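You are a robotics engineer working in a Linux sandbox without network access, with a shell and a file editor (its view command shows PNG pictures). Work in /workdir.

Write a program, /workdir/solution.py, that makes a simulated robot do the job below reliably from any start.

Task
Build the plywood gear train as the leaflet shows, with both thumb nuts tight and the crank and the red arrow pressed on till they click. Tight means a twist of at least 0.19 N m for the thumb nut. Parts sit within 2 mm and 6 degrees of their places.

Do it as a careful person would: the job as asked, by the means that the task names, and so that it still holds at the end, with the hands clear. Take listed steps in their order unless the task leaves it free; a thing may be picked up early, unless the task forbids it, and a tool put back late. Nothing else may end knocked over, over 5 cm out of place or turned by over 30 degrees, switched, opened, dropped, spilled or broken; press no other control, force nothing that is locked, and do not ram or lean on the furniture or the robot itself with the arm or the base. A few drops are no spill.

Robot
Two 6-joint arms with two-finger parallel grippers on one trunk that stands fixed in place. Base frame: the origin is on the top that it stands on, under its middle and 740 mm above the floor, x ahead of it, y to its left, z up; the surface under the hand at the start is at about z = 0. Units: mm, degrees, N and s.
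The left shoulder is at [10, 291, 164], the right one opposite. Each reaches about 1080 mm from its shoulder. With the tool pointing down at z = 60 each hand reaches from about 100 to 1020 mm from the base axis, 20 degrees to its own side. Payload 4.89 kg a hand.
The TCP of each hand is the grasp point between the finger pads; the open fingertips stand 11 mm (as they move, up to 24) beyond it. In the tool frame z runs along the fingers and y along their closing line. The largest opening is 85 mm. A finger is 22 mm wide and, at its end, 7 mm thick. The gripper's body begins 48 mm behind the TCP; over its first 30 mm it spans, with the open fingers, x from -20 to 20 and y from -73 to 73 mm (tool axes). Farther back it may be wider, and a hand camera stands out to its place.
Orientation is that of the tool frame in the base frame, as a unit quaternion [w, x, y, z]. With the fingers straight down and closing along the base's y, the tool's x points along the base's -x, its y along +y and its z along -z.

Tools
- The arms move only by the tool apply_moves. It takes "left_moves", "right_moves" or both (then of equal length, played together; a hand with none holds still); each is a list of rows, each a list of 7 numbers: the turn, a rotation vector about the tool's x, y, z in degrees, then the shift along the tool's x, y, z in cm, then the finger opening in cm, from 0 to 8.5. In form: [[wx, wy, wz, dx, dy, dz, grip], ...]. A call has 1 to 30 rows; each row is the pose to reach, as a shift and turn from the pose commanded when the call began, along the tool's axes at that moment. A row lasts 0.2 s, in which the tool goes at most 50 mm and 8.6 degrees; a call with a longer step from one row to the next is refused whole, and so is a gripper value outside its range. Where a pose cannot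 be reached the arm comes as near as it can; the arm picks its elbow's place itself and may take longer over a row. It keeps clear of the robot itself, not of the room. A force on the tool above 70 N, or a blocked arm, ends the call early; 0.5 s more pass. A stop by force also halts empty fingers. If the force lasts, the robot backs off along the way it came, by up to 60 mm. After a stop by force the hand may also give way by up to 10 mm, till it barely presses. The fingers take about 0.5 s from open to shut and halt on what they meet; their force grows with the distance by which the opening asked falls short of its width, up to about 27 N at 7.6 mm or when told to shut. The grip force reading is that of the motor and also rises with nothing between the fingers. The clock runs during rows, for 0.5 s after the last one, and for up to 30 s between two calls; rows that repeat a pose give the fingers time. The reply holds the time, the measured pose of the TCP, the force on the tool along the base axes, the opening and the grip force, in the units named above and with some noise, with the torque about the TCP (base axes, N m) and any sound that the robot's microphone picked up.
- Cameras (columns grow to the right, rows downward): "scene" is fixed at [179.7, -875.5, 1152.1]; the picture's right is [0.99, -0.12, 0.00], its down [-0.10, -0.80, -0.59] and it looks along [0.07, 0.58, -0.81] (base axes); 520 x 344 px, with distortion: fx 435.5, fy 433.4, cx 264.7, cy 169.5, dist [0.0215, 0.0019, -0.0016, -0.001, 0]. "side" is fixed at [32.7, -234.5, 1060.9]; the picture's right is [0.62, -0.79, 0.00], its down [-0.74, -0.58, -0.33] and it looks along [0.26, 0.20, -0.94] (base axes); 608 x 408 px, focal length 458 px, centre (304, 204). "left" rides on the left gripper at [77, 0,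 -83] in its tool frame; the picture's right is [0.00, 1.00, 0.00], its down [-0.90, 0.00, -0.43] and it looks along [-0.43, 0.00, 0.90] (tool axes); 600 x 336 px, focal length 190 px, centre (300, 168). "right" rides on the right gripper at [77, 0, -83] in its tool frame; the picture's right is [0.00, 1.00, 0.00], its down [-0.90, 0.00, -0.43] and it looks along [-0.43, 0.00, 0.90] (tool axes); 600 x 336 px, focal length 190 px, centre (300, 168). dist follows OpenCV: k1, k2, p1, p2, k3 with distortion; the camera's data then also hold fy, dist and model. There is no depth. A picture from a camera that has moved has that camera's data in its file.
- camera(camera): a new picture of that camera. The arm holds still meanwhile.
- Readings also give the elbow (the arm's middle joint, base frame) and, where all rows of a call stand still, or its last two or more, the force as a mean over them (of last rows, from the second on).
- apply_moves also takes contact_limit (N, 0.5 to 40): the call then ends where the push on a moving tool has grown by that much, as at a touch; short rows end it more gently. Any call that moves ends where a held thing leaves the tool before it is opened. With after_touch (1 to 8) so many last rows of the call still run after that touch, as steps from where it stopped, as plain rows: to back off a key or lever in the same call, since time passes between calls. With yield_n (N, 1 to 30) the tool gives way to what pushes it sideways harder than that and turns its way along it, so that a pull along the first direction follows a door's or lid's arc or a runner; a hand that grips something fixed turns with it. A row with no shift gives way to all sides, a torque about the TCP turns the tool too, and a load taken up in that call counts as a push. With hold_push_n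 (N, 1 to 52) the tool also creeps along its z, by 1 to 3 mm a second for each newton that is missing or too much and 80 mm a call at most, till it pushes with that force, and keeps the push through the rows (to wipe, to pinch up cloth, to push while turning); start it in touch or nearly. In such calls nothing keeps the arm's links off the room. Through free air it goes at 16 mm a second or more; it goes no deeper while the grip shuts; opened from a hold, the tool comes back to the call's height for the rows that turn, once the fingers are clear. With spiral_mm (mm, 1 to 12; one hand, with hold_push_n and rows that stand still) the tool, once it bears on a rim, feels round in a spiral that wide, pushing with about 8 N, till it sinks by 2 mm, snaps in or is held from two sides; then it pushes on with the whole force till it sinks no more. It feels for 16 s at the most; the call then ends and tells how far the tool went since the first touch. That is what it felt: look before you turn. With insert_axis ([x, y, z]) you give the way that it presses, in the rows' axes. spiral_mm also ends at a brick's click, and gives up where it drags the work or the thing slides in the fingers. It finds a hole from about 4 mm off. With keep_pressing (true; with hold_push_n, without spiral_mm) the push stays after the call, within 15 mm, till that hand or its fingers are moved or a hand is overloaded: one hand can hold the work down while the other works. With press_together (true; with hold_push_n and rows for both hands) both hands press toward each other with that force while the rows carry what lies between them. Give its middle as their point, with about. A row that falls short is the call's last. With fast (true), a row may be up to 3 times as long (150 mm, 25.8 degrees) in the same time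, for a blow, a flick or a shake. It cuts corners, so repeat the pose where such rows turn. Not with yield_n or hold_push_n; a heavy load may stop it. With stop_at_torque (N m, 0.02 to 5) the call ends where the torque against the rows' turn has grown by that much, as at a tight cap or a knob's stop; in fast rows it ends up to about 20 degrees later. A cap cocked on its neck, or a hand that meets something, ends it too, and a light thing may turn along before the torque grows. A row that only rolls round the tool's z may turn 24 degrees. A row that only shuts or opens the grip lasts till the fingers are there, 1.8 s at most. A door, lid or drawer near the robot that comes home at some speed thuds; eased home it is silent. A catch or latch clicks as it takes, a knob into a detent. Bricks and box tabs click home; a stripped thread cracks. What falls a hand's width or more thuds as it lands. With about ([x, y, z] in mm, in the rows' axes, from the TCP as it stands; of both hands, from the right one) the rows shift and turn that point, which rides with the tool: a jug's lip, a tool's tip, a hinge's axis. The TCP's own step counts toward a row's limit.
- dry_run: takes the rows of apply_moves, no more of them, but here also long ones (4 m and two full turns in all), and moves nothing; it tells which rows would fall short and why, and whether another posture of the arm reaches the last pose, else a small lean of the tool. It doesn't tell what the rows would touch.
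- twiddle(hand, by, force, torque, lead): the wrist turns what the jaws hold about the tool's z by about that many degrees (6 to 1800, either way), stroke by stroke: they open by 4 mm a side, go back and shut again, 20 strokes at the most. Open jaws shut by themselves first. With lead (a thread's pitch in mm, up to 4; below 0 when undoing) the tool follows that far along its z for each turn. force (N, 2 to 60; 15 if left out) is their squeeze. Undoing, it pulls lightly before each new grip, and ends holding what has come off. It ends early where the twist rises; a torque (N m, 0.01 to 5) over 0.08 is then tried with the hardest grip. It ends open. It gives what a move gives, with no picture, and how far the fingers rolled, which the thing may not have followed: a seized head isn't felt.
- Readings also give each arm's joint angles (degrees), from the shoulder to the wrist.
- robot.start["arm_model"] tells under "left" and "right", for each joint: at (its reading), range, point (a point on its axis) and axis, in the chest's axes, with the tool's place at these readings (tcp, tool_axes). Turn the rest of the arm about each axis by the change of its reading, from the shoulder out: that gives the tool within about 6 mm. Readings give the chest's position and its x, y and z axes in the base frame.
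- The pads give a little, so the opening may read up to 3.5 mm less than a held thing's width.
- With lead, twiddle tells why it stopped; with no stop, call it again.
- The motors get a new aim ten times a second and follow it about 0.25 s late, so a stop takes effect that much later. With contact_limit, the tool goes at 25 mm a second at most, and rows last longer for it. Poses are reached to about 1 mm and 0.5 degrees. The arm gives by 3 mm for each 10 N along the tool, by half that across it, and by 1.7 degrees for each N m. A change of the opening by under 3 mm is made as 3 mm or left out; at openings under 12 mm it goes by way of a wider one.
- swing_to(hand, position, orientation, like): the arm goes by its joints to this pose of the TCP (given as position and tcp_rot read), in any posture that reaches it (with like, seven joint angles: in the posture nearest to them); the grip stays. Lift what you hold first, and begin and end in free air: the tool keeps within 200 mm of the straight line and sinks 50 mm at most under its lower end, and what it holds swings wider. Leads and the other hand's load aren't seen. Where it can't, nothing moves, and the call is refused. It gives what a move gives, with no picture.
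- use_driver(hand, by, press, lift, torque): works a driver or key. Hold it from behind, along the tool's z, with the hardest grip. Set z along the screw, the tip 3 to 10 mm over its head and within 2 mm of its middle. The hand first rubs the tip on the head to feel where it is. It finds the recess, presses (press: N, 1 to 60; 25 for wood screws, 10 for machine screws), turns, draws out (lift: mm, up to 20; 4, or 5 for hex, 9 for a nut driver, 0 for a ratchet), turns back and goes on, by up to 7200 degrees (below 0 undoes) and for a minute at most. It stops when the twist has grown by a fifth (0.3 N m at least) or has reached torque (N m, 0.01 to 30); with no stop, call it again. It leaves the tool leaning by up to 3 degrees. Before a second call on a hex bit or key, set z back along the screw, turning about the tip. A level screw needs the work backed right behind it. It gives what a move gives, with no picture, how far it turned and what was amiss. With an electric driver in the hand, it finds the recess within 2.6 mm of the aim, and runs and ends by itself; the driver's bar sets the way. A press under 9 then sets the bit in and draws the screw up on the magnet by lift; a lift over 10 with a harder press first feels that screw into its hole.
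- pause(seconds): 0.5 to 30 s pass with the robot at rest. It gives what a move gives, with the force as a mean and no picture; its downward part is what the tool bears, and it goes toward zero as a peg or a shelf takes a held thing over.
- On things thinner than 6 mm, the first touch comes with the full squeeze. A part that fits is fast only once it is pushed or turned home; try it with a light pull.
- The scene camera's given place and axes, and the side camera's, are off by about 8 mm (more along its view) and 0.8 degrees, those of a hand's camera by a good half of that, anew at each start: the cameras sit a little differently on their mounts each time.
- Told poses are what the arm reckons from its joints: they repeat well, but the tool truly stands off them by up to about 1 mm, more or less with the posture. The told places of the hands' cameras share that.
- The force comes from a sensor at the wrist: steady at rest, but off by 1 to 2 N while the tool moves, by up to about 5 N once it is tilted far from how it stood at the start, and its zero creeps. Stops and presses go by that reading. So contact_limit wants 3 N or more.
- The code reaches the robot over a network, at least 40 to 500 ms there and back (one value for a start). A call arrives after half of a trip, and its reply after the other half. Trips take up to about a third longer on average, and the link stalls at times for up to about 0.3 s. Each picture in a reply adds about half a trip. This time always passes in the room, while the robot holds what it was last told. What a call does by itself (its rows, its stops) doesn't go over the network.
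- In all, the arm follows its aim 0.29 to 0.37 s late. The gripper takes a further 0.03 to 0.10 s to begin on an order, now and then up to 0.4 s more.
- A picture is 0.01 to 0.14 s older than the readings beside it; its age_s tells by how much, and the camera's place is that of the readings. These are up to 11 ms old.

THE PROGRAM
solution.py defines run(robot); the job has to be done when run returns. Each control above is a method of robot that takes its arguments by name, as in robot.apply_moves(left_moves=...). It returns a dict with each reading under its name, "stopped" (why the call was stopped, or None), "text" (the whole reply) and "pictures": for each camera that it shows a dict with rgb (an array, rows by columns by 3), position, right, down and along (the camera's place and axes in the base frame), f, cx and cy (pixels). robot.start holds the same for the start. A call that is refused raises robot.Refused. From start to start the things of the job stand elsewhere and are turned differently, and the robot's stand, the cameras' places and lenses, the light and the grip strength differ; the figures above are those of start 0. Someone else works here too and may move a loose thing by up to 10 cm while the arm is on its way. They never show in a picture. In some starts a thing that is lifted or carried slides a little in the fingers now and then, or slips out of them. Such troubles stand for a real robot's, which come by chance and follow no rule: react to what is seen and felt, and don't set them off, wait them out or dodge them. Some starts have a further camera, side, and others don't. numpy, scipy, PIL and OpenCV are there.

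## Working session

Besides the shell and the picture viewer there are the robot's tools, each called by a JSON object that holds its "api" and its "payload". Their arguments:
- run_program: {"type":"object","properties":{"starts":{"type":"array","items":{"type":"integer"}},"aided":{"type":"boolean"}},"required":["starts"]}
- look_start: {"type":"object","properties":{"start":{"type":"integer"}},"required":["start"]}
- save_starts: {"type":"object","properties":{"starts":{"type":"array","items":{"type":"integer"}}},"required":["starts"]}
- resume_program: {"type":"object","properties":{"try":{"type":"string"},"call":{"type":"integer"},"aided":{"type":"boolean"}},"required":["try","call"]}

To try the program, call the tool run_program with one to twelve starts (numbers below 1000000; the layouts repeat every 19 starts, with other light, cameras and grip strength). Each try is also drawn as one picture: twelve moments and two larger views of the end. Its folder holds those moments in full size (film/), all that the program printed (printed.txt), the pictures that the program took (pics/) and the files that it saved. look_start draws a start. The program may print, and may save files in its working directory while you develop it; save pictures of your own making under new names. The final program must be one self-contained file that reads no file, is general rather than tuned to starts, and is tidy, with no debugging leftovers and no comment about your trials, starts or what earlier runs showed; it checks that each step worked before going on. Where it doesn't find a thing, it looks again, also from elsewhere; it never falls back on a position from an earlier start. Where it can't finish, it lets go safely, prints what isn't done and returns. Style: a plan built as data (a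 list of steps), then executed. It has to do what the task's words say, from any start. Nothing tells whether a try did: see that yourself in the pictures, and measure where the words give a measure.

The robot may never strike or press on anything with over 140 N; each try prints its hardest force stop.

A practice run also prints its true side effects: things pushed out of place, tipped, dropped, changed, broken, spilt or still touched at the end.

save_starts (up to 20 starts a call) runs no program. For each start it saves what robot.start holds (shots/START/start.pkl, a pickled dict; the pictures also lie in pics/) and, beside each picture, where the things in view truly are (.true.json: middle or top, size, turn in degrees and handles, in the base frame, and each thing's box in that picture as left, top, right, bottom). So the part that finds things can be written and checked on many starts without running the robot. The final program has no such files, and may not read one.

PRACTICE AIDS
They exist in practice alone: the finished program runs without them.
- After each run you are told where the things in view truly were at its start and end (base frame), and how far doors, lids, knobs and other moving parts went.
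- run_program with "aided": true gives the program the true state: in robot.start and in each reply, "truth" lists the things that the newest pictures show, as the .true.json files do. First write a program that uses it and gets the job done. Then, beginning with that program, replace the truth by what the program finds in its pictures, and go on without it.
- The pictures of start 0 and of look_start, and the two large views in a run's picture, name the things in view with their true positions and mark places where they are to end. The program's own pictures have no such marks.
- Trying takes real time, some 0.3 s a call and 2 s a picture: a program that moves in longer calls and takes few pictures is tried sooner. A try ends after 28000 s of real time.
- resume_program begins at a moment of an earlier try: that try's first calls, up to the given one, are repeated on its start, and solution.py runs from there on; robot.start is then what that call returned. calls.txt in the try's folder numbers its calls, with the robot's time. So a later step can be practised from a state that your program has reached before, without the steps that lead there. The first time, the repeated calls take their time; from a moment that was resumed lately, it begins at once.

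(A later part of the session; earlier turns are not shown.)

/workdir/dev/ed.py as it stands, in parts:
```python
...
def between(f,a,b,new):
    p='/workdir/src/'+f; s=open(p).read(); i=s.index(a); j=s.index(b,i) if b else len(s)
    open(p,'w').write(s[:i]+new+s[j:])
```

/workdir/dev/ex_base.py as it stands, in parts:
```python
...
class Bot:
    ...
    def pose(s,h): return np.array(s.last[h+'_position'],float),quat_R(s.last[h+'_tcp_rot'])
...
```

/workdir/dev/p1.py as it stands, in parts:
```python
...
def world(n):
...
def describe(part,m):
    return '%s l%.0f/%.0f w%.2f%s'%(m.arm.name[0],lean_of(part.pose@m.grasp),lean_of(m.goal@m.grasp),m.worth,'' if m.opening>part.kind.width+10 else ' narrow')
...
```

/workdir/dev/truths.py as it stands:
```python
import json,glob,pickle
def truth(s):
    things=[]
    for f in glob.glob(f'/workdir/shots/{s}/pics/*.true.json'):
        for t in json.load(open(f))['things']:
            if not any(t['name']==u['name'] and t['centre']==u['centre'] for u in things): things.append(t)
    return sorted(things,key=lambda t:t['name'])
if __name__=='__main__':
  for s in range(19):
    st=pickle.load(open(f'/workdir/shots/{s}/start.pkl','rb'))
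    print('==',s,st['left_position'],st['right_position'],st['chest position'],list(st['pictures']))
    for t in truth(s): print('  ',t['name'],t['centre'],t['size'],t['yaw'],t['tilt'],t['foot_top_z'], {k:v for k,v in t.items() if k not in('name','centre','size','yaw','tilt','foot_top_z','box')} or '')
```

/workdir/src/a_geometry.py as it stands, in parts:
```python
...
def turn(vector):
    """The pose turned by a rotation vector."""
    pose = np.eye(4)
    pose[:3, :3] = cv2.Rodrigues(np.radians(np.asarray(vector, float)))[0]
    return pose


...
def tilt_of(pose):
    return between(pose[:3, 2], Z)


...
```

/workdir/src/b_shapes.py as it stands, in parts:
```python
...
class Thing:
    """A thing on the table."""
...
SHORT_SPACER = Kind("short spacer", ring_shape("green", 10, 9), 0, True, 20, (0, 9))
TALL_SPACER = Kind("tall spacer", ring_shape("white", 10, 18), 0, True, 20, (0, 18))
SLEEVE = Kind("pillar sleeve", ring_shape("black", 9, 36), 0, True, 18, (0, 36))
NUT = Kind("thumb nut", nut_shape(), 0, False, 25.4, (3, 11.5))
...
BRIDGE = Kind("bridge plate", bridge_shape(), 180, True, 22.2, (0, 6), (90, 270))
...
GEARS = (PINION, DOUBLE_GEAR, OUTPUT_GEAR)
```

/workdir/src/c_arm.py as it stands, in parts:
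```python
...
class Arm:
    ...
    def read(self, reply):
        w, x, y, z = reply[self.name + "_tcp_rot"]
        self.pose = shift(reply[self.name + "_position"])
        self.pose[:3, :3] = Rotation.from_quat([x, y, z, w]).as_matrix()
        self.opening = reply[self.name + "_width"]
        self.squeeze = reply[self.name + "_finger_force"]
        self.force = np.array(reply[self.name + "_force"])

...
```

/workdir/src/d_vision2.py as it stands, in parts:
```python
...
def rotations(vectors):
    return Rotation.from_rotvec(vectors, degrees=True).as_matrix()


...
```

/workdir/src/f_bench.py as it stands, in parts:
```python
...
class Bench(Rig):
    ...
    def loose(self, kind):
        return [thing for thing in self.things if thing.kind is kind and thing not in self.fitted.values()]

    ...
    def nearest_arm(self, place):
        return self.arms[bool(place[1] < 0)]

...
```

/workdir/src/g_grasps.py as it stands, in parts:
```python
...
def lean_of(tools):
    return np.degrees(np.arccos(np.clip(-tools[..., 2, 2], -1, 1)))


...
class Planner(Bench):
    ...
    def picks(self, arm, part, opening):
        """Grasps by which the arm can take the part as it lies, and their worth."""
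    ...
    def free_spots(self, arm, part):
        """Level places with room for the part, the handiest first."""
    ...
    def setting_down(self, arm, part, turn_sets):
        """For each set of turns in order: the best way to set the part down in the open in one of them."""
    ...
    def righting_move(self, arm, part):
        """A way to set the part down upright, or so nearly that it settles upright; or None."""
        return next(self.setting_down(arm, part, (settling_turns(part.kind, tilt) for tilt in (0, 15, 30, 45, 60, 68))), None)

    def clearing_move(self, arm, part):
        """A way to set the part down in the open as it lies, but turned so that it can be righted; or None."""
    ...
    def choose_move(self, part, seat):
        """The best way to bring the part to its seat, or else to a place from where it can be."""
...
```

```bash
cd /workdir && cat src/f_bench.py; cat dev/p1.py; cat dev/spy.py; cat dev/mk.py; cat dev/x_torque.py
```

```text
# ----------------------------------------------------------------------------
# Finding the things on the table and keeping track of them.
# ----------------------------------------------------------------------------

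KIT = (BRIDGE, OUTPUT_GEAR, DOUBLE_GEAR, DOUBLE_GEAR, PINION, ARROW, CRANK,
       NUT, NUT, SLEEVE, SLEEVE, SHORT_SPACER, TALL_SPACER)
FOUND = 0.3         # how sure a find has to be
STILL_THERE = 0.33  # the share of the base's edges that has to be where it is expected
CLOSE = 190.0       # how far the camera is from a thing that it studies
LEANS = (0, 10, -10, 20, -20, 30, -30)
STEEP_LAST = (-20, -10, 0, 10, 20, 30)


def around(place, reach):
    return place[0] - reach, place[0] + reach, place[1] - reach, place[1] + reach


def room_walls(left, leaflet):
    """The wall on the left, and the one behind the leaflet with its window sill."""
    return [box(-500, 900, left, left + 50, 0, 1500), box(leaflet.pose[0, 3] + 150, 1000, -1200, 1200, 0, 1500)]


def read_square(gear, views, solids):
    """A gear looks alike from tooth to tooth; its square tells which tooth is which. Returns its pose."""
    spins = [gear.pose @ turn(spin * Z) for spin in range(0, 180, TOOTH[gear.kind])]
    up = shift(0, 0, gear.kind.height - SQUARE.height)
    supports = [fit(SQUARE, pose @ up, views, solids, (0.5, 0.5, 0.3, 0.01, 0.01, 0.01), (1.5, 1, 0.7))[1] for pose in spins]
    return spins[int(np.argmax(supports))]


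class Bench(Rig):
    """The robot with its eyes."""

    def __init__(self, robot):
        super().__init__(robot)
        self.base = None
        self.left = self.arms[0].root[1] + 170
        self.fitted = {}

    def picture(self, arm):
        self.call("pause", seconds=0.5)
        return View(self.robot.camera(camera=arm.name)["pictures"][arm.name], arm, self.other(arm))

    def park(self, arm):
        if norm(arm.pose[:3, 3] - arm.home[:3, 3]) > 10:
            self.travel(arm, arm.home)

    def look_at(self, arm, target, distance, swing=0, leans=LEANS, slack=180):
        """A picture of the target with the camera swung round the hand by about that much, or None."""
        side = arm.facing + swing
        options = sorted(itertools.product(leans, range(-slack, slack + 1, 30)),
                         key=lambda option: leans.index(option[0]) + abs(option[1]) / 45)
        poses = np.array([pointing_down((0, 0, 0), side + more, lean) for lean, more in options])
        poses[:, :3, 3] = target - (poses @ arm.mount @ np.r_[unit((0, -0.2, 1)) * distance, 1])[:, :3]
        for pose in poses[self.gaps(arm, poses, arm.opening, self.solids(arm.load)) > 15][:12]:
            if self.go(arm, pose):
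                return self.picture(arm)
        return None

    def overview(self, x):
        """A picture from high up by each hand."""
        waiting = list(self.arms)
        for arm in self.arms * 2:
            if arm in waiting and self.go(arm, pointing_down((x, arm.front[1], 340), 180)):
                waiting.remove(arm)
        return [self.picture(arm) for arm in self.arms]

    def find_base(self):
        """Finds the base, the leaflet behind it and the wall on the left."""
        for arm in self.arms:
            self.glide(arm, shift(0, 0, max(0, 340 - arm.pose[2, 3])) @ arm.pose, 44)
        self.walls = [box(400, 800, -900, 900, 0, 280)]
        views = []
        for x in (330, 400, 260):
            views += self.overview(x)
            for view in views[:2]:
                view.arm.cast = colour_cast(view)
            search = Search(views, [])
            self.base, sure = search.find(BASE)
            if sure > 0.4:
                search.add(self.base)
                leaflet, sure = search.find(LEAFLET, (400, 640, -400, 500))
                if sure > 0.4:
                    self.things = [self.base, leaflet]
                    self.left = left_edge(views) or self.left
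                    self.walls = room_walls(self.left, leaflet)
                    self.arms[0].home[1, 3] = min(self.arms[0].home[1, 3], self.left - 210)
                    return views
        raise Trouble("the base and the leaflet are not to be seen")

    def scan(self, arm, distance=280):
        """Pictures of the arm's half of the table."""
        self.park(self.other(arm))
        places = ((210, 160), (400, 160), (400, 330), (400, 500), (210, 500), (210, 330))
        views = [self.look_at(arm, (x, self.left - 690 + y * arm.side, 10), distance,
                              -90 * arm.side - arm.facing, (10, 0, 20, -10)) for x, y in places]
        return [view for view in views if view]

    def circle_base(self, arm, distance):
        """Pictures of the base from four sides."""
        self.park(self.other(arm))
        views = [self.look_at(arm, self.base.pose[:3, 3] + PLATE_TOP * Z, distance, side * arm.side - arm.facing, slack=30)
                 for side in (90, 180, 270, 0)]
        return [view for view in views if view]

    def survey(self):
        """Finds how the cameras sit on the hands, and where everything is."""
        for distance in (230, 200, 260):
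            far, close, views = self.find_base(), [], []
            for arm in self.arms:
                close += self.circle_base(arm, distance)
                views += self.scan(arm)
            self.base.pose, support = calibrate(self.arms, self.base.pose, close, far[-2:])
            if support > 0.3:
                return self.take_stock(far + close + views)
        raise Trouble("the cameras show the base too poorly")

    def take_stock(self, views):
        """Finds the boards, and the parts that are not yet fitted."""
        self.things = [thing for thing in self.things if thing.kind in (BASE, LEAFLET)] + list(self.fitted.values())
        search = Search(views, self.things)
        wanted = sorted((BRIDGE_BOARD, GEAR_BOARD), key=lambda kind: -search.find(kind)[1]) + list(KIT)
        for part in self.fitted.values():
            wanted.remove(part.kind)
        for kind in wanted:
            thing, sure = search.find(kind)
            if sure > FOUND:
                search.add(thing)
                self.things.append(thing)
        self.turn_cradle()

    def turn_cradle(self):
        """The bridge plate lies on the side of its board that has the cradle."""
        for board, bridge in itertools.product(self.loose(BRIDGE_BOARD), self.loose(BRIDGE)):
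            if apply(inverse(board.pose), bridge.middle)[1] < 0:
                board.pose = board.pose @ turn(180 * Z)

    def loose(self, kind):
        return [thing for thing in self.things if thing.kind is kind and thing not in self.fitted.values()]

    def others(self, thing):
        return [other for other in self.things if other is not thing and other not in (arm.load for arm in self.arms)]

    def spot(self, thing, views, reach):
        """Looks for the thing in the pictures, that far round its place. Returns whether it is there."""
        search = Search(views, self.others(thing))
        pose, sure = search.polish(thing.kind, thing.pose, views)
        if sure < PLAIN:
            found, surer = search.find(thing.kind, around(thing.middle, reach))
            if surer > sure + 0.03:
                pose, sure = found.pose, surer
        if sure > FOUND:
            thing.pose = pose
        return sure > FOUND

    def nearest_arm(self, place):
        return self.arms[bool(place[1] < 0)]

    def study(self, thing):
        """Looks closely at a loose thing, and all round if it is gone. Returns the pictures that show it."""
        views, swings = [], [120, 120, 0]
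        distance, swing = CLOSE, 0
        for _ in range(7):
            before = thing.middle
            arm = self.nearest_arm(before)
            self.park(self.other(arm))
            view = self.look_at(arm, before, distance + thing.kind.radius / 2, swing)
            views += [view] if view else []
            found = bool(view) and self.spot(thing, views, 140)
            if found and distance == CLOSE and norm(thing.middle - before) < 30:
                return [view, *self.walk_round(arm, thing, view)]
            if not found and not swings:
                break
            distance, swing = (CLOSE, 0) if found else (300, swings.pop())
        self.things.remove(thing)
        raise Trouble(f"the {thing.kind.name} is no longer where it was")

    def walk_round(self, arm, thing, first):
        """Closer looks from other sides, at a thing that lies askew or has a square or a collar to be read."""
        kind, tilted = thing.kind, off_level(thing.pose) > 4
        if not tilted and kind not in (*TOOTH, NUT):
            return []
        target = apply(thing.pose, (kind.height - 8) * Z) if kind in TOOTH and not tilted else thing.middle
        views = [self.look_at(arm, target, 120, swing, STEEP_LAST) for swing in (0, 70, 70)]
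        views = [view for view in views if view]
        solids = self.solids(thing)
        starts = [thing.pose, thing.pose @ about(kind.middle, 180 * X)][:1 + (kind is NUT)]
        fits = [fit(kind, start, [first, *views], solids, FREE if tilted else FLAT, (2, 1.5, 1, 1)) for start in starts]
        thing.pose, _ = max(fits, key=lambda result: result[1])
        if kind in TOOTH and views:
            thing.pose = read_square(thing, [first, *views], solids)
        return views

    def hunt(self, kind):
        """The loose things of the kind; where none is known, the whole table is searched again."""
        for distance in (280, 220):
            if not self.loose(kind):
                self.take_stock([view for arm in self.arms for view in self.scan(arm, distance)])
        if not self.loose(kind):
            raise Trouble(f"no {kind.name} is to be seen")
        return self.loose(kind)

    def refit_base(self, view):
        """Fits the base anew and moves the parts on it along. Returns how well it fits."""
        hiding = [*self.fitted.values(), *filter(None, [view.arm.load])]
        solids = [solid for thing in hiding for solid in thing.solids()]
        level = flat(*self.base.pose[:2, 3], 0, yaw_of(self.base.pose))
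        pose, support = fit(BASE, level, [view], solids, FLAT, (5, 3, 2, 1.5, 1, 1))
        if support > STILL_THERE:
            self.move_base(pose)
        return support

    def find_base_again(self, arm):
        """Looks for the base from higher up."""
        views = [self.look_at(arm, self.base.middle, 330, swing) for swing in (0, 90)]
        known = [thing for thing in self.others(self.base) if thing not in self.fitted.values()]
        base, sure = Search([view for view in views if view], known).find(BASE, around(self.base.middle, 160))
        if sure < FOUND:
            raise Trouble("the base is not where it was")
        self.move_base(base.pose)

    def move_base(self, pose):
        change = pose @ inverse(self.base.pose)
        for thing in (self.base, *self.fitted.values()):
            thing.pose = rigid(change @ thing.pose)
# offline: plans for every part of every layout, from true poses (tilted ones from the vision data)
exec(open('/workdir/dev/data.py').read()); exec(open('/workdir/dev/fake.py').read())
import multiprocessing as mp
SEATS=[(SHORT_SPACER,AXLES[2],21.8),(TALL_SPACER,AXLES[3],21.8),(PINION,AXLES[0],21.8),(DOUBLE_GEAR,AXLES[1],21.8),(DOUBLE_GEAR,AXLES[2],30.8),(OUTPUT_GEAR,AXLES[3],39.8),(SLEEVE,POSTS[0],20),(SLEEVE,POSTS[1],20),(BRIDGE,0,56),(NUT,POSTS[0],62),(NUT,POSTS[1],62),(CRANK,AXLES[0],79.8),(ARROW,AXLES[3],79.8)]
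def guess(t,things):
    k=KINDS[t['name']]; p=true_pose(t)
    if p is not None: return p
    S=Search([],things); R=np.array([(turn(t['yaw']*Z)@turn(t['tilt']*toward(a)))[:3,:3] for a in range(0,360,10)])
    R=np.array([(turn(y*Z)@turn(t['tilt']*X))[:3,:3] for y in range(0,360,5)])
    P=S.resting(k,R,k.middle,np.array(t['centre'][:2]))
    return P[np.argmin(P[:,2,3])]
def world(n):
    f=Fake(n); J=Planner(f); T=truth(n)
    if n in{s%19 for s in RUNS}: T=load([s for s in RUNS if s%19==n][0])[2]
    for t in sorted(T,key=lambda t:-t['size'][0]): J.things.append(Thing(KINDS[t['name']],guess(t,J.things)))
    J.base=J.loose(BASE)[0]; J.turn_cradle()
    J.left=[t for t in T if 'leaflet' in t['name']][0]['centre'][1]+690
    J.walls=room_walls(J.left,J.loose(LEAFLET)[0]); J.arms[0].home[1,3]=min(J.arms[0].home[1,3],J.left-210)
    for a in J.arms: a.pose=a.home.copy()
    return J
def describe(part,m):
    return '%s l%.0f/%.0f w%.2f%s'%(m.arm.name[0],lean_of(part.pose@m.grasp),lean_of(m.goal@m.grasp),m.worth,'' if m.opening>part.kind.width+10 else ' narrow')
def one(n):
    J=world(n); out='%d: '%n; t0=time.time()
    for i,(k,x,z) in enumerate(SEATS):
        seat=J.base.pose@shift(x,0,z); L=J.loose(k)
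        if not L: out+=k.name+' MISSING; '; continue
        part=L[0]; arm=J.nearest_arm(part.middle); txt=''
        for j in range(4):
            try: m,d=J.choose_move(part,seat)
            except Trouble: txt+='STUCK R%.0f t%.0f'%(norm((part.middle-arm.root)[:2]),tilt_of(part.pose)); break
            if d:
                if txt or lean_of(part.pose@m.grasp)>15 or m.worth<1.3 or m.arm is not arm: txt+=describe(part,m)
                break
            txt+='via(%s t%.0f) '%(describe(part,m),tilt_of(m.goal)); g=m.goal
            up=Z*np.sign(g[2,2]) if k.reversible else Z
            part.pose=g if between(g[:3,2],up)>70 else Search([],J.others(part)).resting(k,(turn(aligning(g[:3,2],up))@g)[None,:3,:3],k.middle,apply(g,k.middle)[:2])[0]
        if txt: out+=k.name[:8]+' '+txt+'; '
        part.pose=seat; J.fitted[i]=part
    return out+'%.0fs'%(time.time()-t0)
if __name__=='__main__':
    for k in set(s[0] for s in SEATS): print(k.name,len(grasps(k)[0]),end='; ')
    print()
    with mp.Pool(2) as P:
        for t in P.imap(one,[int(a) for a in sys.argv[1:]] or range(19)): print(t,flush=True)
# ---- development harness: logs calls, views and beliefs; can resume at a step
import sys,pickle,time,traceback,base64,zlib
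np.set_printoptions(precision=2,suppress=True,linewidth=200)
RESUME=None; LIMIT=2300; AFTER=None
#RESUME#
class Spy:
    def __init__(s,robot):
        s.robot=robot; s.start=robot.start; s.Refused=robot.Refused; s.n=0; s.truth=[]; s.views=[]; s.states={}; s.clock=0; s.last=robot.start
    def __getattr__(s,name):
        def f(**k):
            s.n+=1
            if s.clock>LIMIT: raise RuntimeError('too long')
            try: r=getattr(s.robot,name)(**k)
            except s.Refused as e: print('  #%d %s REFUSED %s'%(s.n,name,e)); raise
            if r.get('truth') is not None and name=='camera': s.truth=r['truth']
            if 'clock' in r and name!='camera': s.clock=r['clock']
            h='left' if 'left_moves' in k or k.get('hand')=='left' else 'right'
            o={a:b for a,b in k.items() if not a.endswith('_moves')}
            extra=' | '.join(l for l in r.get('text','').split('\n') if l and not l.split(':')[0].replace('left_','').replace('right_','') in('clock','position','tcp_rot','force','wrist_torque','width','finger_force','joint angles','elbow','chest position','chest axes','truth','mean force','head pan, tilt') and 'joints allow' not in l)
            if name not in('camera','pause'):
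                if h+'_position' in r: print('  #%d %.0fs %s %s%s %s p%s %s w%.1f %s'%(s.n,s.clock,name.replace('apply_moves',''),h[0],len(k.get(h+'_moves',[])),' '.join('%s=%s'%(a[:7],np.round(b,2) if not isinstance(b,str) else b) for a,b in o.items()),np.array(r[h+'_position']),'F%s T%s'%(np.array(r[h+'_force']),np.array(r[h+'_wrist_torque'])) if extra else '',r[h+'_width'],extra[:520]))
                else: print('  #%d %s %s'%(s.n,name,extra[:200]))
            elif 'sound' in extra: print('  #%d %s'%(s.n,extra[:200]))
            return r
        return f
ALLKINDS={k.name:k for k in(BASE,LEAFLET,GEAR_BOARD,BRIDGE_BOARD,*KIT)}
NAMES={'base':'gear train base','gear board':'gear parts board','bridge board':'bridge parts board','leaflet':'gear train leaflet'}
def vs_truth(spy,kind,pose):
    T=[t for t in spy.truth if t['name']==NAMES.get(kind.name,kind.name)]
    c=apply(pose,kind.middle); txt='%s c%s yaw %.1f tilt %.1f'%(kind.name,c,yaw_of(pose),tilt_of(pose))
    if T:
        t=min(T,key=lambda t:norm(c-t['centre'])); txt+=' ~err%s yaw %.0f tilt %.0f'%(np.round(c-t['centre'],1),t['yaw'],t['tilt'])
    return txt
def state_of(b):
    return dict(things=[(t.kind.name,t.pose.copy()) for t in b.things],fitted={PLAN.index(s):b.things.index(t) for s,t in b.fitted.items() if t in b.things},left=b.left,
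        arms=[dict(mount=a.mount.copy(),cast=a.cast,home=a.home.copy(),pose=a.pose.copy(),opening=a.opening,grip=a.grip,hold=a.hold.copy(),origin=a.origin,load=b.things.index(a.load) if a.load in b.things else None) for a in b.arms])
def restore(b,st):
    b.things=[Thing(ALLKINDS[n],np.array(p)) for n,p in st['things']]; b.base=b.things[0] if b.things else None; b.left=st['left']; b.walls=room_walls(b.left,b.things[1])
    b.fitted={PLAN[i]:b.things[j] for i,j in st['fitted'].items()}
    for a,d in zip(b.arms,st['arms']):
        a.mount,a.cast,a.home,a.grip,a.hold=d['mount'],d['cast'],d['home'],d['grip'],d['hold']; a.origin=d.get('origin'); a.load=None if d['load'] is None else b.things[d['load']]
def wrap_method(cls,name,before=None,after=None):
    old=getattr(cls,name)
    def new(self,*a,**k):
        ctx=before(self,*a,**k) if before else None
        if ctx=='skip': return
        try: r=old(self,*a,**k)
        except Trouble as e:
            if name in('attempt','survey'): print('TROUBLE #%d %s'%(self.robot.n,e))
            raise
        if after: after(self,r,ctx,*a,**k)
        return r
    setattr(cls,name,new)
def hook():
    def pic(b,v,_,arm):
        v.n=b.robot.n; b.robot.views.append(dict(n=v.n,cam=arm.name,tool=v.tool,state=state_of(b),truth=b.robot.truth,tag=[f.name for f in traceback.extract_stack() if f.name not in('new','pic','picture','<module>','run')][-4:],f=v.f,centre=v.centre))
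    wrap_method(Bench,'picture',after=pic)
    def pre_survey(b):
        if RESUME: restore(b,RESUME['state']); return 'skip'
    def surveyed(b,r,_):
        print('wall',b.left,[(a.name,(inverse(CAMERA_MOUNT)@a.mount)[:3,3],turn_of(inverse(CAMERA_MOUNT)@a.mount)) for a in b.arms])
        b.robot.truth=[t for v in b.robot.views for t in v['truth']]
        for t in b.things: print(' found',vs_truth(b.robot,t.kind,t.pose))
    wrap_method(Bench,'survey',pre_survey,surveyed)
    def pre_step(b,step):
        i=PLAN.index(step)
        if RESUME and i<RESUME['step']: return 'skip'
        if STOP is not None and i>=STOP: return 'skip'
        print('=== step',i,step,'call',b.robot.n,'clock',b.robot.clock); b.robot.states.setdefault(i,dict(step=i,call=b.robot.n,state=state_of(b))); sys.stdout.flush()
    def post_step(b,r,_,step):
        t=b.fitted[step]; l=inverse(b.base.pose)@t.pose
        print(' done',r,'local',apply(l,t.kind.middle)-t.kind.middle-(step.x,0,step.z),'spin %.1f'%wrap(yaw_of(l),t.kind.period or 1),vs_truth(b.robot,t.kind,t.pose))
    wrap_method(Builder,'carry_out',pre_step,lambda b,r,c,step:(post_step(b,r,c,step),globals().get('after_step',lambda *a:0)(b,step))); wrap_method(Builder,'attempt')
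    wrap_method(Bench,'walk_round',after=lambda b,r,_,arm,t,*a:r and print(' round',len(r),vs_truth(b.robot,t.kind,t.pose)))
    wrap_method(Bench,'spot',after=lambda b,r,_,t,*a:print(' spot',b.robot.n,r,vs_truth(b.robot,t.kind,t.pose)))
    wrap_method(Planner,'choose_move',after=lambda b,r,_,t,*a:print(' move',r[0].arm.name,'direct' if r[1] else 'interim','lean %.0f/%.0f worth %.2f open %.0f'%(lean_of(t.pose@r[0].grasp),lean_of(r[0].goal@r[0].grasp),r[0].worth,r[0].opening),'goal',r[0].goal[:3,3],'tilt %.0f'%tilt_of(r[0].goal)))
    def seen(b,r,old,view):
        arm=view.arm; c=arm.load.kind.middle; print(' load',b.robot.n,'sup',np.round(r,2),'d',np.round(apply(arm.hold,c)-apply(old,c),1),np.round(turn_of(arm.hold@inverse(old)),1),vs_truth(b.robot,arm.load.kind,arm.load.pose))
    wrap_method(Handler,'see_load',lambda b,v:[v.arm.hold.copy()],lambda b,r,o,v:seen(b,r,o[0],v))
    wrap_method(Bench,'refit_base',lambda b,*a:[b.base.pose.copy()],lambda b,r,o,*a:print(' base sup %.2f'%r,'d',(b.base.pose-o[0])[:2,3],'%.2f'%wrap(yaw_of(b.base.pose)-yaw_of(o[0])),vs_truth(b.robot,BASE,b.base.pose).split('~')[-1]))
    wrap_method(Rig,'feel',after=lambda b,r,_,arm,goal,*a,**k:print('   felt',r,'miss',np.round((arm.pose-goal)[:3,3],1),'h %.1f'%b.height(arm.load.kind,arm.pose@arm.hold) if arm.load else ''))
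    wrap_method(Builder,'find_on_pin',after=lambda b,r,_,step,t,v:print(' onpin',b.robot.n,'%.1f'%r,vs_truth(b.robot,t.kind,t.pose)))
    wrap_method(Builder,'read_shaft',after=lambda b,r,_,t:print(' shaft',b.robot.n,vs_truth(b.robot,t.kind,t.pose)))
    wrap_method(Bench,'take_stock',after=lambda b,r,_,v:b.fitted and print(' stock',[(t.kind.name,t.middle.round().tolist()) for t in b.things if t not in b.fitted.values()]))
    global fit
    old_fit=fit
    def fit(*a,**k):
        r=old_fit(*a,**k); who=sys._getframe(1); name=who.f_code.co_name
        if name=='<genexpr>': name=who.f_back.f_code.co_name
        if name in('take','walk_round','find_on_pin','read_square'): SUP.setdefault(name,[]).append(round(r[1],2))
        return r
    def sups(name): return lambda *a:print('   sups',name,SUP.pop(name,''),SUP.pop('read_square',''))
    wrap_method(Bench,'walk_round',after=lambda b,r,*a:r and sups('walk_round')()); wrap_method(Builder,'find_on_pin',after=sups('find_on_pin')); wrap_method(Handler,'take',after=sups('take'))
    wrap_method(Builder,'read_shaft',after=sups(''))
SUP={}
STOP=None
#STOP#
_run=run
def run(robot):
    out=sys.stdout; sys.stdout=open('log.txt','w'); spy=Spy(robot); hook(); t0=time.process_time()
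    if RESUME: spy.n=RESUME['call']
    try: _run(spy)
    except Exception as e: traceback.print_exc(file=sys.stdout); print('EXC',repr(e),file=out)
    finally:
        print('END clock',spy.clock,'cpu %.0f'%(time.process_time()-t0),'MB',__import__('resource').getrusage(0).ru_maxrss//1000); sys.stdout.flush()
        pickle.dump(dict(views=spy.views,states=spy.states),open('spy.pkl','wb'))
        lines=[l.strip() for l in open('log.txt')]
        print([l[4:12] for l in lines if l.startswith('=== step')][-1:],[l[8:70] for l in lines if l.startswith('TROUBLE')][:9],[l[:60] for l in lines if l.startswith(('END','Stopped','The gear'))],file=out)
# mk.py [run_dir step] [stop=N] [extra.py]: builds a dev solution with the spy
import sys,pickle,base64,zlib
sys.path.insert(0,'/workdir/dev')
from build import build
a=sys.argv[1:]; spy=open('/workdir/dev/spy.py').read(); extra=''
for x in list(a):
    if x.startswith('stop='): spy=spy.replace('#STOP#','STOP='+x[5:]); a.remove(x)
    if x.endswith('.py'): extra+=open(x).read(); a.remove(x)
if a:
    st=pickle.load(open('/workdir/runs/%s/spy.pkl'%a[0],'rb'))['states'][int(a[1])]
    spy=spy.replace('#RESUME#','RESUME=pickle.loads(zlib.decompress(base64.b64decode(%r)))'%base64.b64encode(zlib.compress(pickle.dumps(st))))
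    print('resume',a[0],'call',st['call'])
open('/workdir/solution.py','w').write(build()+'\n'+extra+'\n'+spy)
def after_step(b,step):
    if step is not PLAN[-1]: return
    step=PLAN[10]; arm=b.nearest_arm(b.fitted[step].middle); b.park(b.other(arm))
    tool=b.stand_over(arm,apply(b.seat(step),(tip_reach(NUT.width)+3)*Z),NUT.width+13,60)
    def tell(): b.picture(arm); print('TQ truth',[(t['name'][:9],t['centre'],t['yaw']) for t in b.robot.truth if t['name'] in('thumb nut','gear train base')]); 
    b.find_on_pin(step,b.fitted[step],b.picture(arm)); tool[:3,3]=apply(b.seat(step),(tip_reach(NUT.width)+3)*Z)
    b.feel(arm,tool,6); tell(); print('TQ',[t for t in b.robot.truth if t['name']=='thumb nut'][:1]); b.set_grip(arm,0)
    r=b.call('pause',seconds=.5); T=[r[arm.name+'_wrist_torque'][2]]
    for i in range(9):
        r=b.play(arm,[arm.aim@turn(1.5*Z)]*3); T.append(r[arm.name+'_wrist_torque'][2]); arm.aim=arm.aim
    print('TQ',T,r['text'][-200:] if 'heard' in r['text'] else ''); b.set_grip(arm,NUT.width+13); tell(); b.rise(arm)
```

```bash
cd /workdir && ls runs | tail -20; grep -h END runs/01*/log.txt; cat dev/data.py; cat dev/fake.py; cat dev/ed.py; cat dev/rv.py; cat dev/log.sh
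```

```text
009_start23
010_start23
011_start23
012_start21
012_start23
012_start29
012_start32
012_start35
012_start37
013_start23
013_start29
013_start37
014_start38
014_start39
014_start42
014_start43
014_start48
014_start51
014_start54
014_start56
END clock 504.4 cpu 11
END clock 988.5 cpu 8
END clock 441.5 cpu 33
END clock 496.5 cpu 78
END clock 385.1 cpu 37
END clock 136.0 cpu 3
END clock 227.2 cpu 29
END clock 493.3 cpu 40
END clock 402.9 cpu 167
END clock 3188.4 cpu 176
END clock 697.7 cpu 203
END clock 1186.2 cpu 174
import pickle,glob,sys,os,time
sys.path.insert(0,'/workdir/dev')
from build import build
exec(build())
from truths import truth
KINDS={k.name:k for k in(BASE,SHORT_SPACER,TALL_SPACER,SLEEVE,NUT,PINION,OUTPUT_GEAR,DOUBLE_GEAR,BRIDGE,CRANK,ARROW)}
KINDS.update({'gear train base':BASE,'gear parts board':GEAR_BOARD,'bridge parts board':BRIDGE_BOARD,'gear train leaflet':LEAFLET})
RUNS={int(r.split('start')[1]):r for r in sorted(glob.glob('/workdir/runs/00[78]_start*')) if os.path.exists(r+'/shots.pkl') and os.path.getsize(r+'/shots.pkl')>3e6}
def load(s):
    st=pickle.load(open(f'/workdir/shots/{s%19}/start.pkl','rb')); A={n:Arm(n,st) for n in('left','right')}
    V=[]
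    for p in pickle.load(open(RUNS[s]+'/shots.pkl','rb')):
        a=A[p['cam']]; o=A['left' if p['cam']=='right' else 'right']; a.pose=p['tool']; o.pose=p['other']; v=View(p,a,o); v.tag=p['tag']; V.append(v)
    T=truth(s%19)
    for t in pickle.load(open(RUNS[s]+'/parts.pkl','rb')).values():
        if not any(t['name']==u['name'] and norm(np.array(t['centre'])-u['centre'])<4 for u in T): T.append(t)
    return A,V,T
def true_pose(t):
    k=KINDS[t['name']]
    if k is LEAFLET: return flat(*t['centre'][:2],0,t['yaw'])@shift(0,-96.5,0)
    if k in(GEAR_BOARD,BRIDGE_BOARD,BASE): return flat(*t['centre'][:2],0,t['yaw'])
    if t['tilt'] not in(0,180): return None
    p=flat(*t['centre'][:2],t['foot_top_z'][0]+k.height/2,t['yaw'])@turn([t['tilt'],0,0])@shift(-k.middle)
    return p
def overlay(v,items,k=3,pad=14,crop=True):
    im=cv2.resize(v.rgb[...,::-1].copy(),None,fx=k,fy=k,interpolation=cv2.INTER_CUBIC); U=[]
    for kind,pose in items:
        pts,_,off,tr=v.compare(kind,pose,[],1)
        if not len(pts): continue
        uv=v.project(pts); U.append(uv)
        for p,w in zip(uv,tr): cv2.circle(im,tuple(np.round((p+.5)*k-.5).astype(int).tolist()),1 if k>1 else 0,(255,0,255) if w>.2 else (255,255,0),-1)
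    if crop and U:
        U=np.vstack(U); a=np.maximum(U.min(0)-pad,0)*k; b=(U.max(0)+pad)*k; im=im[int(a[1]):int(b[1]),int(a[0]):int(b[0])]
    return im
def sheet(ims,n,w,h,labels=None):
    out=[]
    for i,im in enumerate(ims):
        k=min(w/im.shape[1],h/im.shape[0]); im=cv2.resize(im,None,fx=k,fy=k,interpolation=cv2.INTER_AREA if k<1 else cv2.INTER_CUBIC)[:h,:w]
        t=np.zeros((h,w,3),'u1'); t[:im.shape[0],:im.shape[1]]=im if im.ndim==3 else im[...,None]
        if labels: cv2.putText(t,str(labels[i]),(2,12),0,.42,(0,255,255),1)
        out.append(t)
    while len(out)%n: out.append(out[0]*0)
    return np.vstack([np.hstack(out[i:i+n]) for i in range(0,len(out),n)])
def calibrated(s):
    A,V,T=load(s); b=true_pose([t for t in T if 'base' in t['name']][0]); out={}
    for n,a in A.items():
        vs=[v for v in V if v.arm is a and v.tag in('base',)]
        if vs: out[n]=calibrate(a,b,vs,[])
    return A,V,T,out
def prepared(s):
    A,V,T=load(s); b=true_pose([t for t in T if 'base' in t['name']][0]); ok=[]
    for n,a in A.items():
        a.cast=colour_cast([v for v in V if v.arm is a][0])
        vs=[v for v in V if v.arm is a and v.tag in('base','low')]
        if vs: calibrate(a,b,vs,[]); ok.append(a)
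    return A,[v for v in V if v.arm in ok],T
# kinematic stand-in for the robot: no pictures, no contacts
import pickle,numpy as np,sys
from scipy.spatial.transform import Rotation as Rot
sys.path.insert(0,'/workdir/dev')
from truths import truth
class Fake:
    class Refused(Exception): pass
    def __init__(s,n):
        s.n=n; s.start=pickle.load(open(f'/workdir/shots/{n}/start.pkl','rb')); s.r=dict(s.start); s.rows=0
    def apply_moves(s,**k):
        for h in('left','right'):
            if h+'_moves' in k:
                rows=np.array(k[h+'_moves']); s.rows+=len(rows); prev=np.zeros(7)
                for r in rows:
                    assert np.linalg.norm(r[3:6]-prev[3:6])<=5.0 and np.degrees((Rot.from_rotvec(prev[:3],degrees=True).inv()*Rot.from_rotvec(r[:3],degrees=True)).magnitude())<=8.6,(r,prev); prev=r
                q=s.r[h+'_tcp_rot']; R=Rot.from_quat([*q[1:],q[0]])
                s.r[h+'_position']=list(s.r[h+'_position']+R.apply(r[3:6]*10)); q=(R*Rot.from_rotvec(r[:3],degrees=True)).as_quat(); s.r[h+'_tcp_rot']=[q[3],*q[:3]]; s.r[h+'_width']=r[6]*10
        return s.r
    def pause(s,**k): return s.r
    def camera(s,camera):
        h=camera; q=s.r[h+'_tcp_rot']; R=Rot.from_quat([*q[1:],q[0]])
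        p=dict(s.start['pictures'][h],position=s.r[h+'_position']+R.apply([77,0,-83]),right=R.apply([0,1,0]),down=R.apply([-.9026,0,-.4305]),along=R.apply([-.4305,0,.9026]))
        return {'pictures':{h:p},'truth':truth(s.n)}
def sub(f,old,new,count=1):
    p='/workdir/src/'+f if '/' not in f else '/workdir/'+f; s=open(p).read()
    assert s.count(old)>=1,(f,old[:60]); assert count!=1 or s.count(old)==1,(f,'many',old[:60])
    open(p,'w').write(s.replace(old,new))
def between(f,a,b,new):
    p='/workdir/src/'+f; s=open(p).read(); i=s.index(a); j=s.index(b,i) if b else len(s)
    open(p,'w').write(s[:i]+new+s[j:])
# reload the views of a run
exec(open('/workdir/dev/data.py').read())
ALLKINDS={k.name:k for k in(BASE,LEAFLET,GEAR_BOARD,BRIDGE_BOARD,*KIT)}
class Stub:
    class Refused(Exception): pass
    def __init__(s,n): s.start=pickle.load(open(f'/workdir/shots/{n%19}/start.pkl','rb'))
class Run:
    def __init__(s,name):
        s.name=name; s.dir='/workdir/runs/'+name; s.d=pickle.load(open(s.dir+'/spy.pkl','rb')); s.meta={m['n']:m for m in s.d['views']}; s.stub=Stub(int(name.split('start')[1]))
        s.files=sorted(f for f in glob.glob(s.dir+'/pics/*.png') if ('left' in f or 'right' in f) and not os.path.basename(f).startswith('000'))
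        s.files.sort(key=lambda f:int(os.path.basename(f).split('_')[0])); s.files=dict(zip(s.meta,s.files[-len(s.meta):]))
    def bench(s,n):
        st=s.meta[n]['state']; b=Builder(s.stub)
        b.things=[Thing(ALLKINDS[k],np.array(p)) for k,p in st['things']]; b.base=b.things[0] if b.things else None; b.left=st['left']; b.walls=room_walls(b.left,b.things[1]) if b.things else []
        b.fitted={PLAN[i]:b.things[j] for i,j in st['fitted'].items()}
        for a,d in zip(b.arms,st['arms']):
            a.mount,a.cast,a.home,a.grip,a.hold,a.pose,a.opening=d['mount'],d['cast'],d['home'],d['grip'],d['hold'],d['pose'],d['opening']; a.aim=a.pose; a.load=None if d['load'] is None else b.things[d['load']]
        return b
    def view(s,n,b=None):
        m=s.meta[n]; c=s.bench(n); arm=c.arms[m['cam']=='right']; cam=m['tool']@CAMERA_MOUNT
        p=dict(rgb=cv2.imread(s.files[n])[...,::-1].copy(),right=cam[:3,0],down=cam[:3,1],along=cam[:3,2],position=cam[:3,3],f=m['f'],cx=m['centre'][0]+.5,cy=m['centre'][1]+.5)
        v=View(p,arm,c.other(arm)); v.n=n; v.truth=m['truth']; v.tag=m['tag']; v.b=c
        if b: v.arm=b.arms[m['cam']=='right']
        return v
    def near(s,v,kind,place):
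        return min((t for t in v.b.things if t.kind is kind),key=lambda t:norm(t.middle[:2]-place[:2]))
def zoom(v,centre,items=(),k=6,size=240,stretch=False):
    u=v.project(np.array(centre,float)[None])[0]; M=np.array([[k,0,size/2-k*u[0]],[0,k,size/2-k*u[1]]],float)
    im=cv2.warpAffine(v.rgb[...,::-1].copy(),M,(size,size),flags=cv2.INTER_CUBIC)
    if stretch: im=cv2.normalize(im,None,0,255,cv2.NORM_MINMAX)
    for kind,p in items:
        pts,_,off,tr=v.compare(kind,p,[],1)
        if len(pts):
            for q,w in zip(v.project(pts),tr): cv2.circle(im,tuple(np.round(M@[*q,1]).astype(int).tolist()),1,(255,0,255) if w>.2 else (255,255,0),-1)
    return im
#!/bin/sh
# log.sh run [from-pattern] : the log without plain moves
sed -n "/${2:-^wall\|^===}/,\$p" /workdir/runs/$1/log.txt | grep -v '^  #.* w[0-9.]* $' | grep -v '^  File\|^    [a-z~^]\|^ *[~^]*$' | sed 's/; the commanded pose now lies on the row.s line, as far along as the tool got//; s/the force on the tool changed by as much as was asked/TOUCH/; s/; the commanded pose is now the measured one//' | cut -c1-${3:-420}
```

```bash
cd /workdir && export OMP_NUM_THREADS=1 OPENBLAS_NUM_THREADS=1 && cat > /tmp/e1.py <<'EOF'
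import sys; sys.path.insert(0,'/workdir/dev')
from ed import *
between('g_grasps.py','    def clearing_move(','    def choose_move(','''    def clearing_move(self, arm, part):
        """A way to set the part down in the open, as it lies or on its side, so that it can be righted; or None."""
        lying = part.pose
        stances = [lying, turn(90 * X)][:1 + (not part.kind.period)]
        turns = (rotations([[0, 0, yaw]]) @ stance[:3, :3] for stance in stances for yaw in range(0, 360, 30))
        for move in self.setting_down(arm, part, turns):
            part.pose = move.goal
            helps = self.righting_move(arm, part)
            part.pose = lying
            if helps:
                return move
        return None

''')
EOF
python /tmp/e1.py && time python dev/p1.py 0 9 13 14 17 15 7 12; python - <<'EOF'
import sys; sys.path.insert(0,'/workdir/dev')
from truths import truth
for n in (15,7,12):
    print(n)
    for t in truth(n): print('  ',t['name'],t['centre'],t['size'],t['yaw'],t['tilt'],t['foot_top_z'])
EOF
```

```text
bridge plate 1916; double gear 2230; output gear 37200; drive pinion 100992; thumb nut 41424; crank 13924; arrow 17288; pillar sleeve 123384; short spacer 41424; tall spacer 41424; 
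0: output g l l20/20 w1.60; thumb nu r l20/20 w1.42; thumb nu STUCK R191 t180; arrow via(r l60/60 w-0.65 t60) r l0/0 w1.47; 11s
9: output g l l32/20 w1.68; thumb nu r l20/20 w1.42; thumb nu STUCK R255 t180; 10s
13: thumb nu STUCK R288 t180; 8s
14: output g l l30/30 w1.72; thumb nu STUCK R220 t180; arrow r l20/20 w1.67; 11s
17: short spacer MISSING; double g l l23/10 w1.61; thumb nu STUCK R187 t180; arrow via(r l30/30 w0.92 t0) r l0/0 w1.47; 9s
15: drive pi via(l l51/50 w0.51 t0) l l0/0 w2.33; double g l l20/20 w1.48; thumb nu STUCK R298 t45; arrow r l10/10 w1.15; 3s
7: short sp l l30/30 w0.81; drive pi l l20/20 w1.59; output g via(l l46/30 w1.19 t0) l l0/0 w2.31; pillar s r l20/20 w2.02; thumb nu r l20/20 w1.42; crank via(r l20/20 w1.33 t0) r l0/0 w1.44; arrow STUCK R114 t0; 3s
12: double g l l27/20 w1.62; thumb nu via(r l31/61 w0.12 t30) r l0/0 w1.98; crank r l10/10 w1.24; 3s
15
   arrow [432.0, -100.0, 6.0] [22.0, 44.0, 12.0] 46.0 0 [0.0, 12.0]
   bridge parts board [315.0, -160.0, 13.0] [270.0, 180.0, 25.0] -92.0 0 [0.0, 25.0]
   bridge plate [377.0, -162.0, 28.0] [252.0, 28.0, 6.0] -92.0 0 [25.0, 31.0]
   crank [318.0, -204.0, 27.0] [22.0, 46.0, 22.0] -58.0 0 [16.0, 38.0]
   double gear [364.0, 450.0, 24.0] [59.0, 59.0, 15.0] -77.0 0 [16.0, 31.0]
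   double gear [180.0, 290.0, 8.0] [59.0, 59.0, 15.0] 85.0 0 [0.0, 15.0]
   drive pinion [155.0, 544.0, 11.0] [35.0, 34.0, 69.0] -88.0 101 [-19.0, 41.0]
   gear train base [311.0, 139.0, 37.0] [266.0, 90.0, 74.0] -97.0 0 [0.0, 74.0]
   gear train leaflet [603.0, 127.0, 133.0] [420.0, 193.0, 265.0] -94.0 0 [0.0, 265.0]
   output gear [305.0, 349.0, 41.0] [59.0, 59.0, 51.0] 33.0 0 [16.0, 67.0]
   pillar sleeve [452.0, -228.0, 18.0] [18.0, 18.0, 36.0] -74.0 0 [0.0, 36.0]
   pillar sleeve [318.0, -108.0, 34.0] [18.0, 18.0, 36.0] -92.0 0 [16.0, 52.0]
   short spacer [357.0, 583.0, 5.0] [20.0, 20.0, 9.0] -24.0 0 [0.0, 9.0]
   tall spacer [297.0, 467.0, 25.0] [20.0, 20.0, 18.0] -124.0 0 [16.0, 34.0]
   thumb nut [318.0, -67.0, 22.0] [26.0, 26.0, 12.0] 167.0 0 [16.0, 28.0]
   thumb nut [215.0, -165.0, 11.0] [26.0, 26.0, 12.0] 112.0 45 [-6.0, 28.0]
7
   arrow [148.0, -348.0, 6.0] [22.0, 44.0, 12.0] -161.0 0 [0.0, 12.0]
   bridge plate [332.0, -305.0, 28.0] [252.0, 28.0, 6.0] -90.0 0 [25.0, 31.0]
   crank [234.0, -320.0, 27.0] [22.0, 46.0, 22.0] 179.0 0 [16.0, 38.0]
   double gear [305.0, 341.0, 24.0] [59.0, 59.0, 15.0] 14.0 0 [16.0, 31.0]
   double gear [172.0, -63.0, 8.0] [59.0, 59.0, 15.0] 125.0 0 [0.0, 15.0]
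   drive pinion [187.0, 475.0, 34.0] [35.0, 34.0, 69.0] -76.0 0 [0.0, 69.0]
   gear parts board [270.0, 290.0, 8.0] [250.0, 180.0, 16.0] -90.0 0 [0.0, 16.0]
   gear train base [292.0, 3.0, 37.0] [266.0, 90.0, 74.0] -84.0 0 [0.0, 74.0]
   gear train leaflet [561.0, -45.0, 133.0] [420.0, 193.0, 265.0] -90.0 0 [0.0, 265.0]
   output gear [160.0, 363.0, 35.0] [59.0, 59.0, 51.0] 28.0 24 [-4.0, 74.0]
   pillar sleeve [149.0, -298.0, 18.0] [18.0, 18.0, 36.0] -29.0 0 [0.0, 36.0]
   pillar sleeve [288.0, -276.0, 34.0] [18.0, 18.0, 36.0] 45.0 0 [16.0, 52.0]
   short spacer [129.0, 297.0, 5.0] [20.0, 20.0, 9.0] -76.0 0 [0.0, 9.0]
   tall spacer [243.0, 339.0, 25.0] [20.0, 20.0, 18.0] 49.0 0 [16.0, 34.0]
   thumb nut [391.0, -186.0, 6.0] [26.0, 26.0, 12.0] 52.0 0 [0.0, 12.0]
   thumb nut [239.0, -430.0, 22.0] [26.0, 26.0, 12.0] -173.0 0 [16.0, 28.0]
12
   arrow [440.0, -204.0, 6.0] [22.0, 44.0, 12.0] 118.0 0 [0.0, 12.0]
   bridge plate [374.0, -380.0, 28.0] [252.0, 28.0, 6.0] -92.0 0 [25.0, 31.0]
   crank [277.0, -365.0, 27.0] [22.0, 46.0, 22.0] 18.0 0 [16.0, 38.0]
   double gear [354.0, 194.0, 24.0] [59.0, 59.0, 15.0] -6.0 0 [16.0, 31.0]
   double gear [232.0, 387.0, 17.0] [59.0, 59.0, 15.0] -113.0 19 [-3.0, 37.0]
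   drive pinion [382.0, 398.0, 34.0] [35.0, 34.0, 69.0] -96.0 0 [0.0, 69.0]
   gear parts board [302.0, 247.0, 8.0] [250.0, 180.0, 16.0] -85.0 0 [0.0, 16.0]
   gear train base [321.0, -31.0, 37.0] [266.0, 90.0, 74.0] -154.0 0 [0.0, 74.0]
   gear train leaflet [602.0, -36.0, 133.0] [420.0, 193.0, 265.0] -85.0 0 [0.0, 265.0]
   output gear [258.0, 170.0, 41.0] [59.0, 59.0, 51.0] -78.0 0 [16.0, 67.0]
   pillar sleeve [431.0, -357.0, 18.0] [18.0, 18.0, 36.0] 148.0 0 [0.0, 36.0]
   pillar sleeve [334.0, -377.0, 34.0] [18.0, 18.0, 36.0] 76.0 0 [16.0, 52.0]
   short spacer [404.0, 270.0, 5.0] [20.0, 20.0, 9.0] 23.0 0 [0.0, 9.0]
   tall spacer [298.0, 275.0, 25.0] [20.0, 20.0, 18.0] 8.0 0 [16.0, 34.0]
   thumb nut [211.0, -426.0, 12.0] [26.0, 26.0, 12.0] 62.0 62 [-7.0, 31.0]
   thumb nut [220.0, -185.0, 6.0] [26.0, 26.0, 12.0] -50.0 0 [0.0, 12.0]
real	0m36.234s
user	1m1.800s
sys	0m1.155s
```

```bash
cd /workdir && export OMP_NUM_THREADS=1 OPENBLAS_NUM_THREADS=1 && cat > /tmp/d1.py <<'EOF'
import sys; sys.argv=sys.argv[:1]
exec(open('/workdir/dev/p1.py').read().split("if __name__")[0])
for n in (0,9,13,14,17):
    J=world(n); part=[p for p in J.loose(NUT) if tilt_of(p.pose)>90][0]; arm=J.nearest_arm(part.middle)
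    for t in list(J.things):
        if t.kind in (*GEARS,BRIDGE,SLEEVE,SHORT_SPACER,TALL_SPACER): J.things.remove(t)
    print(n,part.middle,arm.name)
    for a in J.arms:
        g,w=J.picks(a,part,NUT.width+16); T=part.pose@g
        up=T[:,2,0]>0
        print('  ',a.name,len(g),'cam up leans',sorted(set(np.round(lean_of(T[up])))),'down',sorted(set(np.round(lean_of(T[~up])))))
    print('  spots',J.free_spots(arm,part))
    for m in J.setting_down(arm,part,(rotations([[0,0,y]])@turn(90*X)[:3,:3] for y in range(0,360,30))):
        old=part.pose; part.pose=m.goal; r=J.righting_move(arm,part); g,w=J.picks(arm,part,NUT.width+16);  T=part.pose@g;  up=T[:,2,0]>0
        print('   side',describe(Thing(NUT,old),m),m.goal[:3,3].round(),r and describe(part,r),len(g),sorted(set(np.round(lean_of(T[up])))),sorted(set(np.round(lean_of(T[~up]))))); part.pose=old
EOF
python /tmp/d1.py 2>&1 | sed 's/np.float64//g'
```

```text
0 [ 240. -482.    6.] right
   left 0 cam up leans [] down []
   right 79 cam up leans [(20.0), (30.0), (40.0), (50.0), (60.0)] down [(20.0), (30.0), (40.0)]
  spots [array([ 320., -270.,   16.]), array([ 365., -195.,    0.]), array([ 290., -315.,   16.]), array([ 395., -255.,   16.]), array([ 230., -435.,    0.])]
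9 [ 198. -206.    6.] right
   left 19 cam up leans [(40.0), (50.0)] down [(30.0), (40.0)]
   right 167 cam up leans [(10.0), (20.0), (30.0), (40.0), (50.0)] down [(10.0), (20.0), (30.0), (40.0)]
  spots [array([ 290., -195.,   16.]), array([ 470., -255.,    0.]), array([ 470., -315.,    0.]), array([ 440., -360.,    0.]), array([ 260., -150.,   16.])]
13 [ 183. -160.    6.] right
   left 102 cam up leans [(10.0), (20.0), (30.0), (40.0), (50.0), (60.0)] down [(10.0), (20.0), (30.0), (40.0)]
   right 363 cam up leans [(0.0), (10.0), (20.0), (30.0), (40.0), (50.0), (60.0)] down [(10.0), (20.0), (30.0), (40.0)]
  spots [array([ 380., -255.,    0.]), array([ 350., -300.,    0.]), array([ 380., -195.,    0.]), array([ 425., -225.,    0.]), array([ 410., -300.,    0.])]
14 [ 190. -242.    6.] right
   left 0 cam up leans [] down []
   right 184 cam up leans [(10.0), (20.0), (30.0), (40.0), (50.0), (60.0)] down [(10.0), (20.0), (30.0), (40.0)]
  spots [array([ 350., -255.,    0.]), array([ 320., -210.,    0.]), array([ 365., -315.,    0.]), array([ 290., -255.,    0.]), array([ 380., -210.,    0.])]
17 [ 230. -343.    6.] right
   left 0 cam up leans [] down []
   right 61 cam up leans [(20.0), (30.0), (40.0), (50.0)] down [(20.0), (30.0), (40.0)]
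  spots [array([ 320., -225.,   16.]), array([ 290., -270.,   16.]), array([ 215., -255.,    0.]), array([ 215., -195.,    0.]), array([ 380., -210.,   16.])]
```

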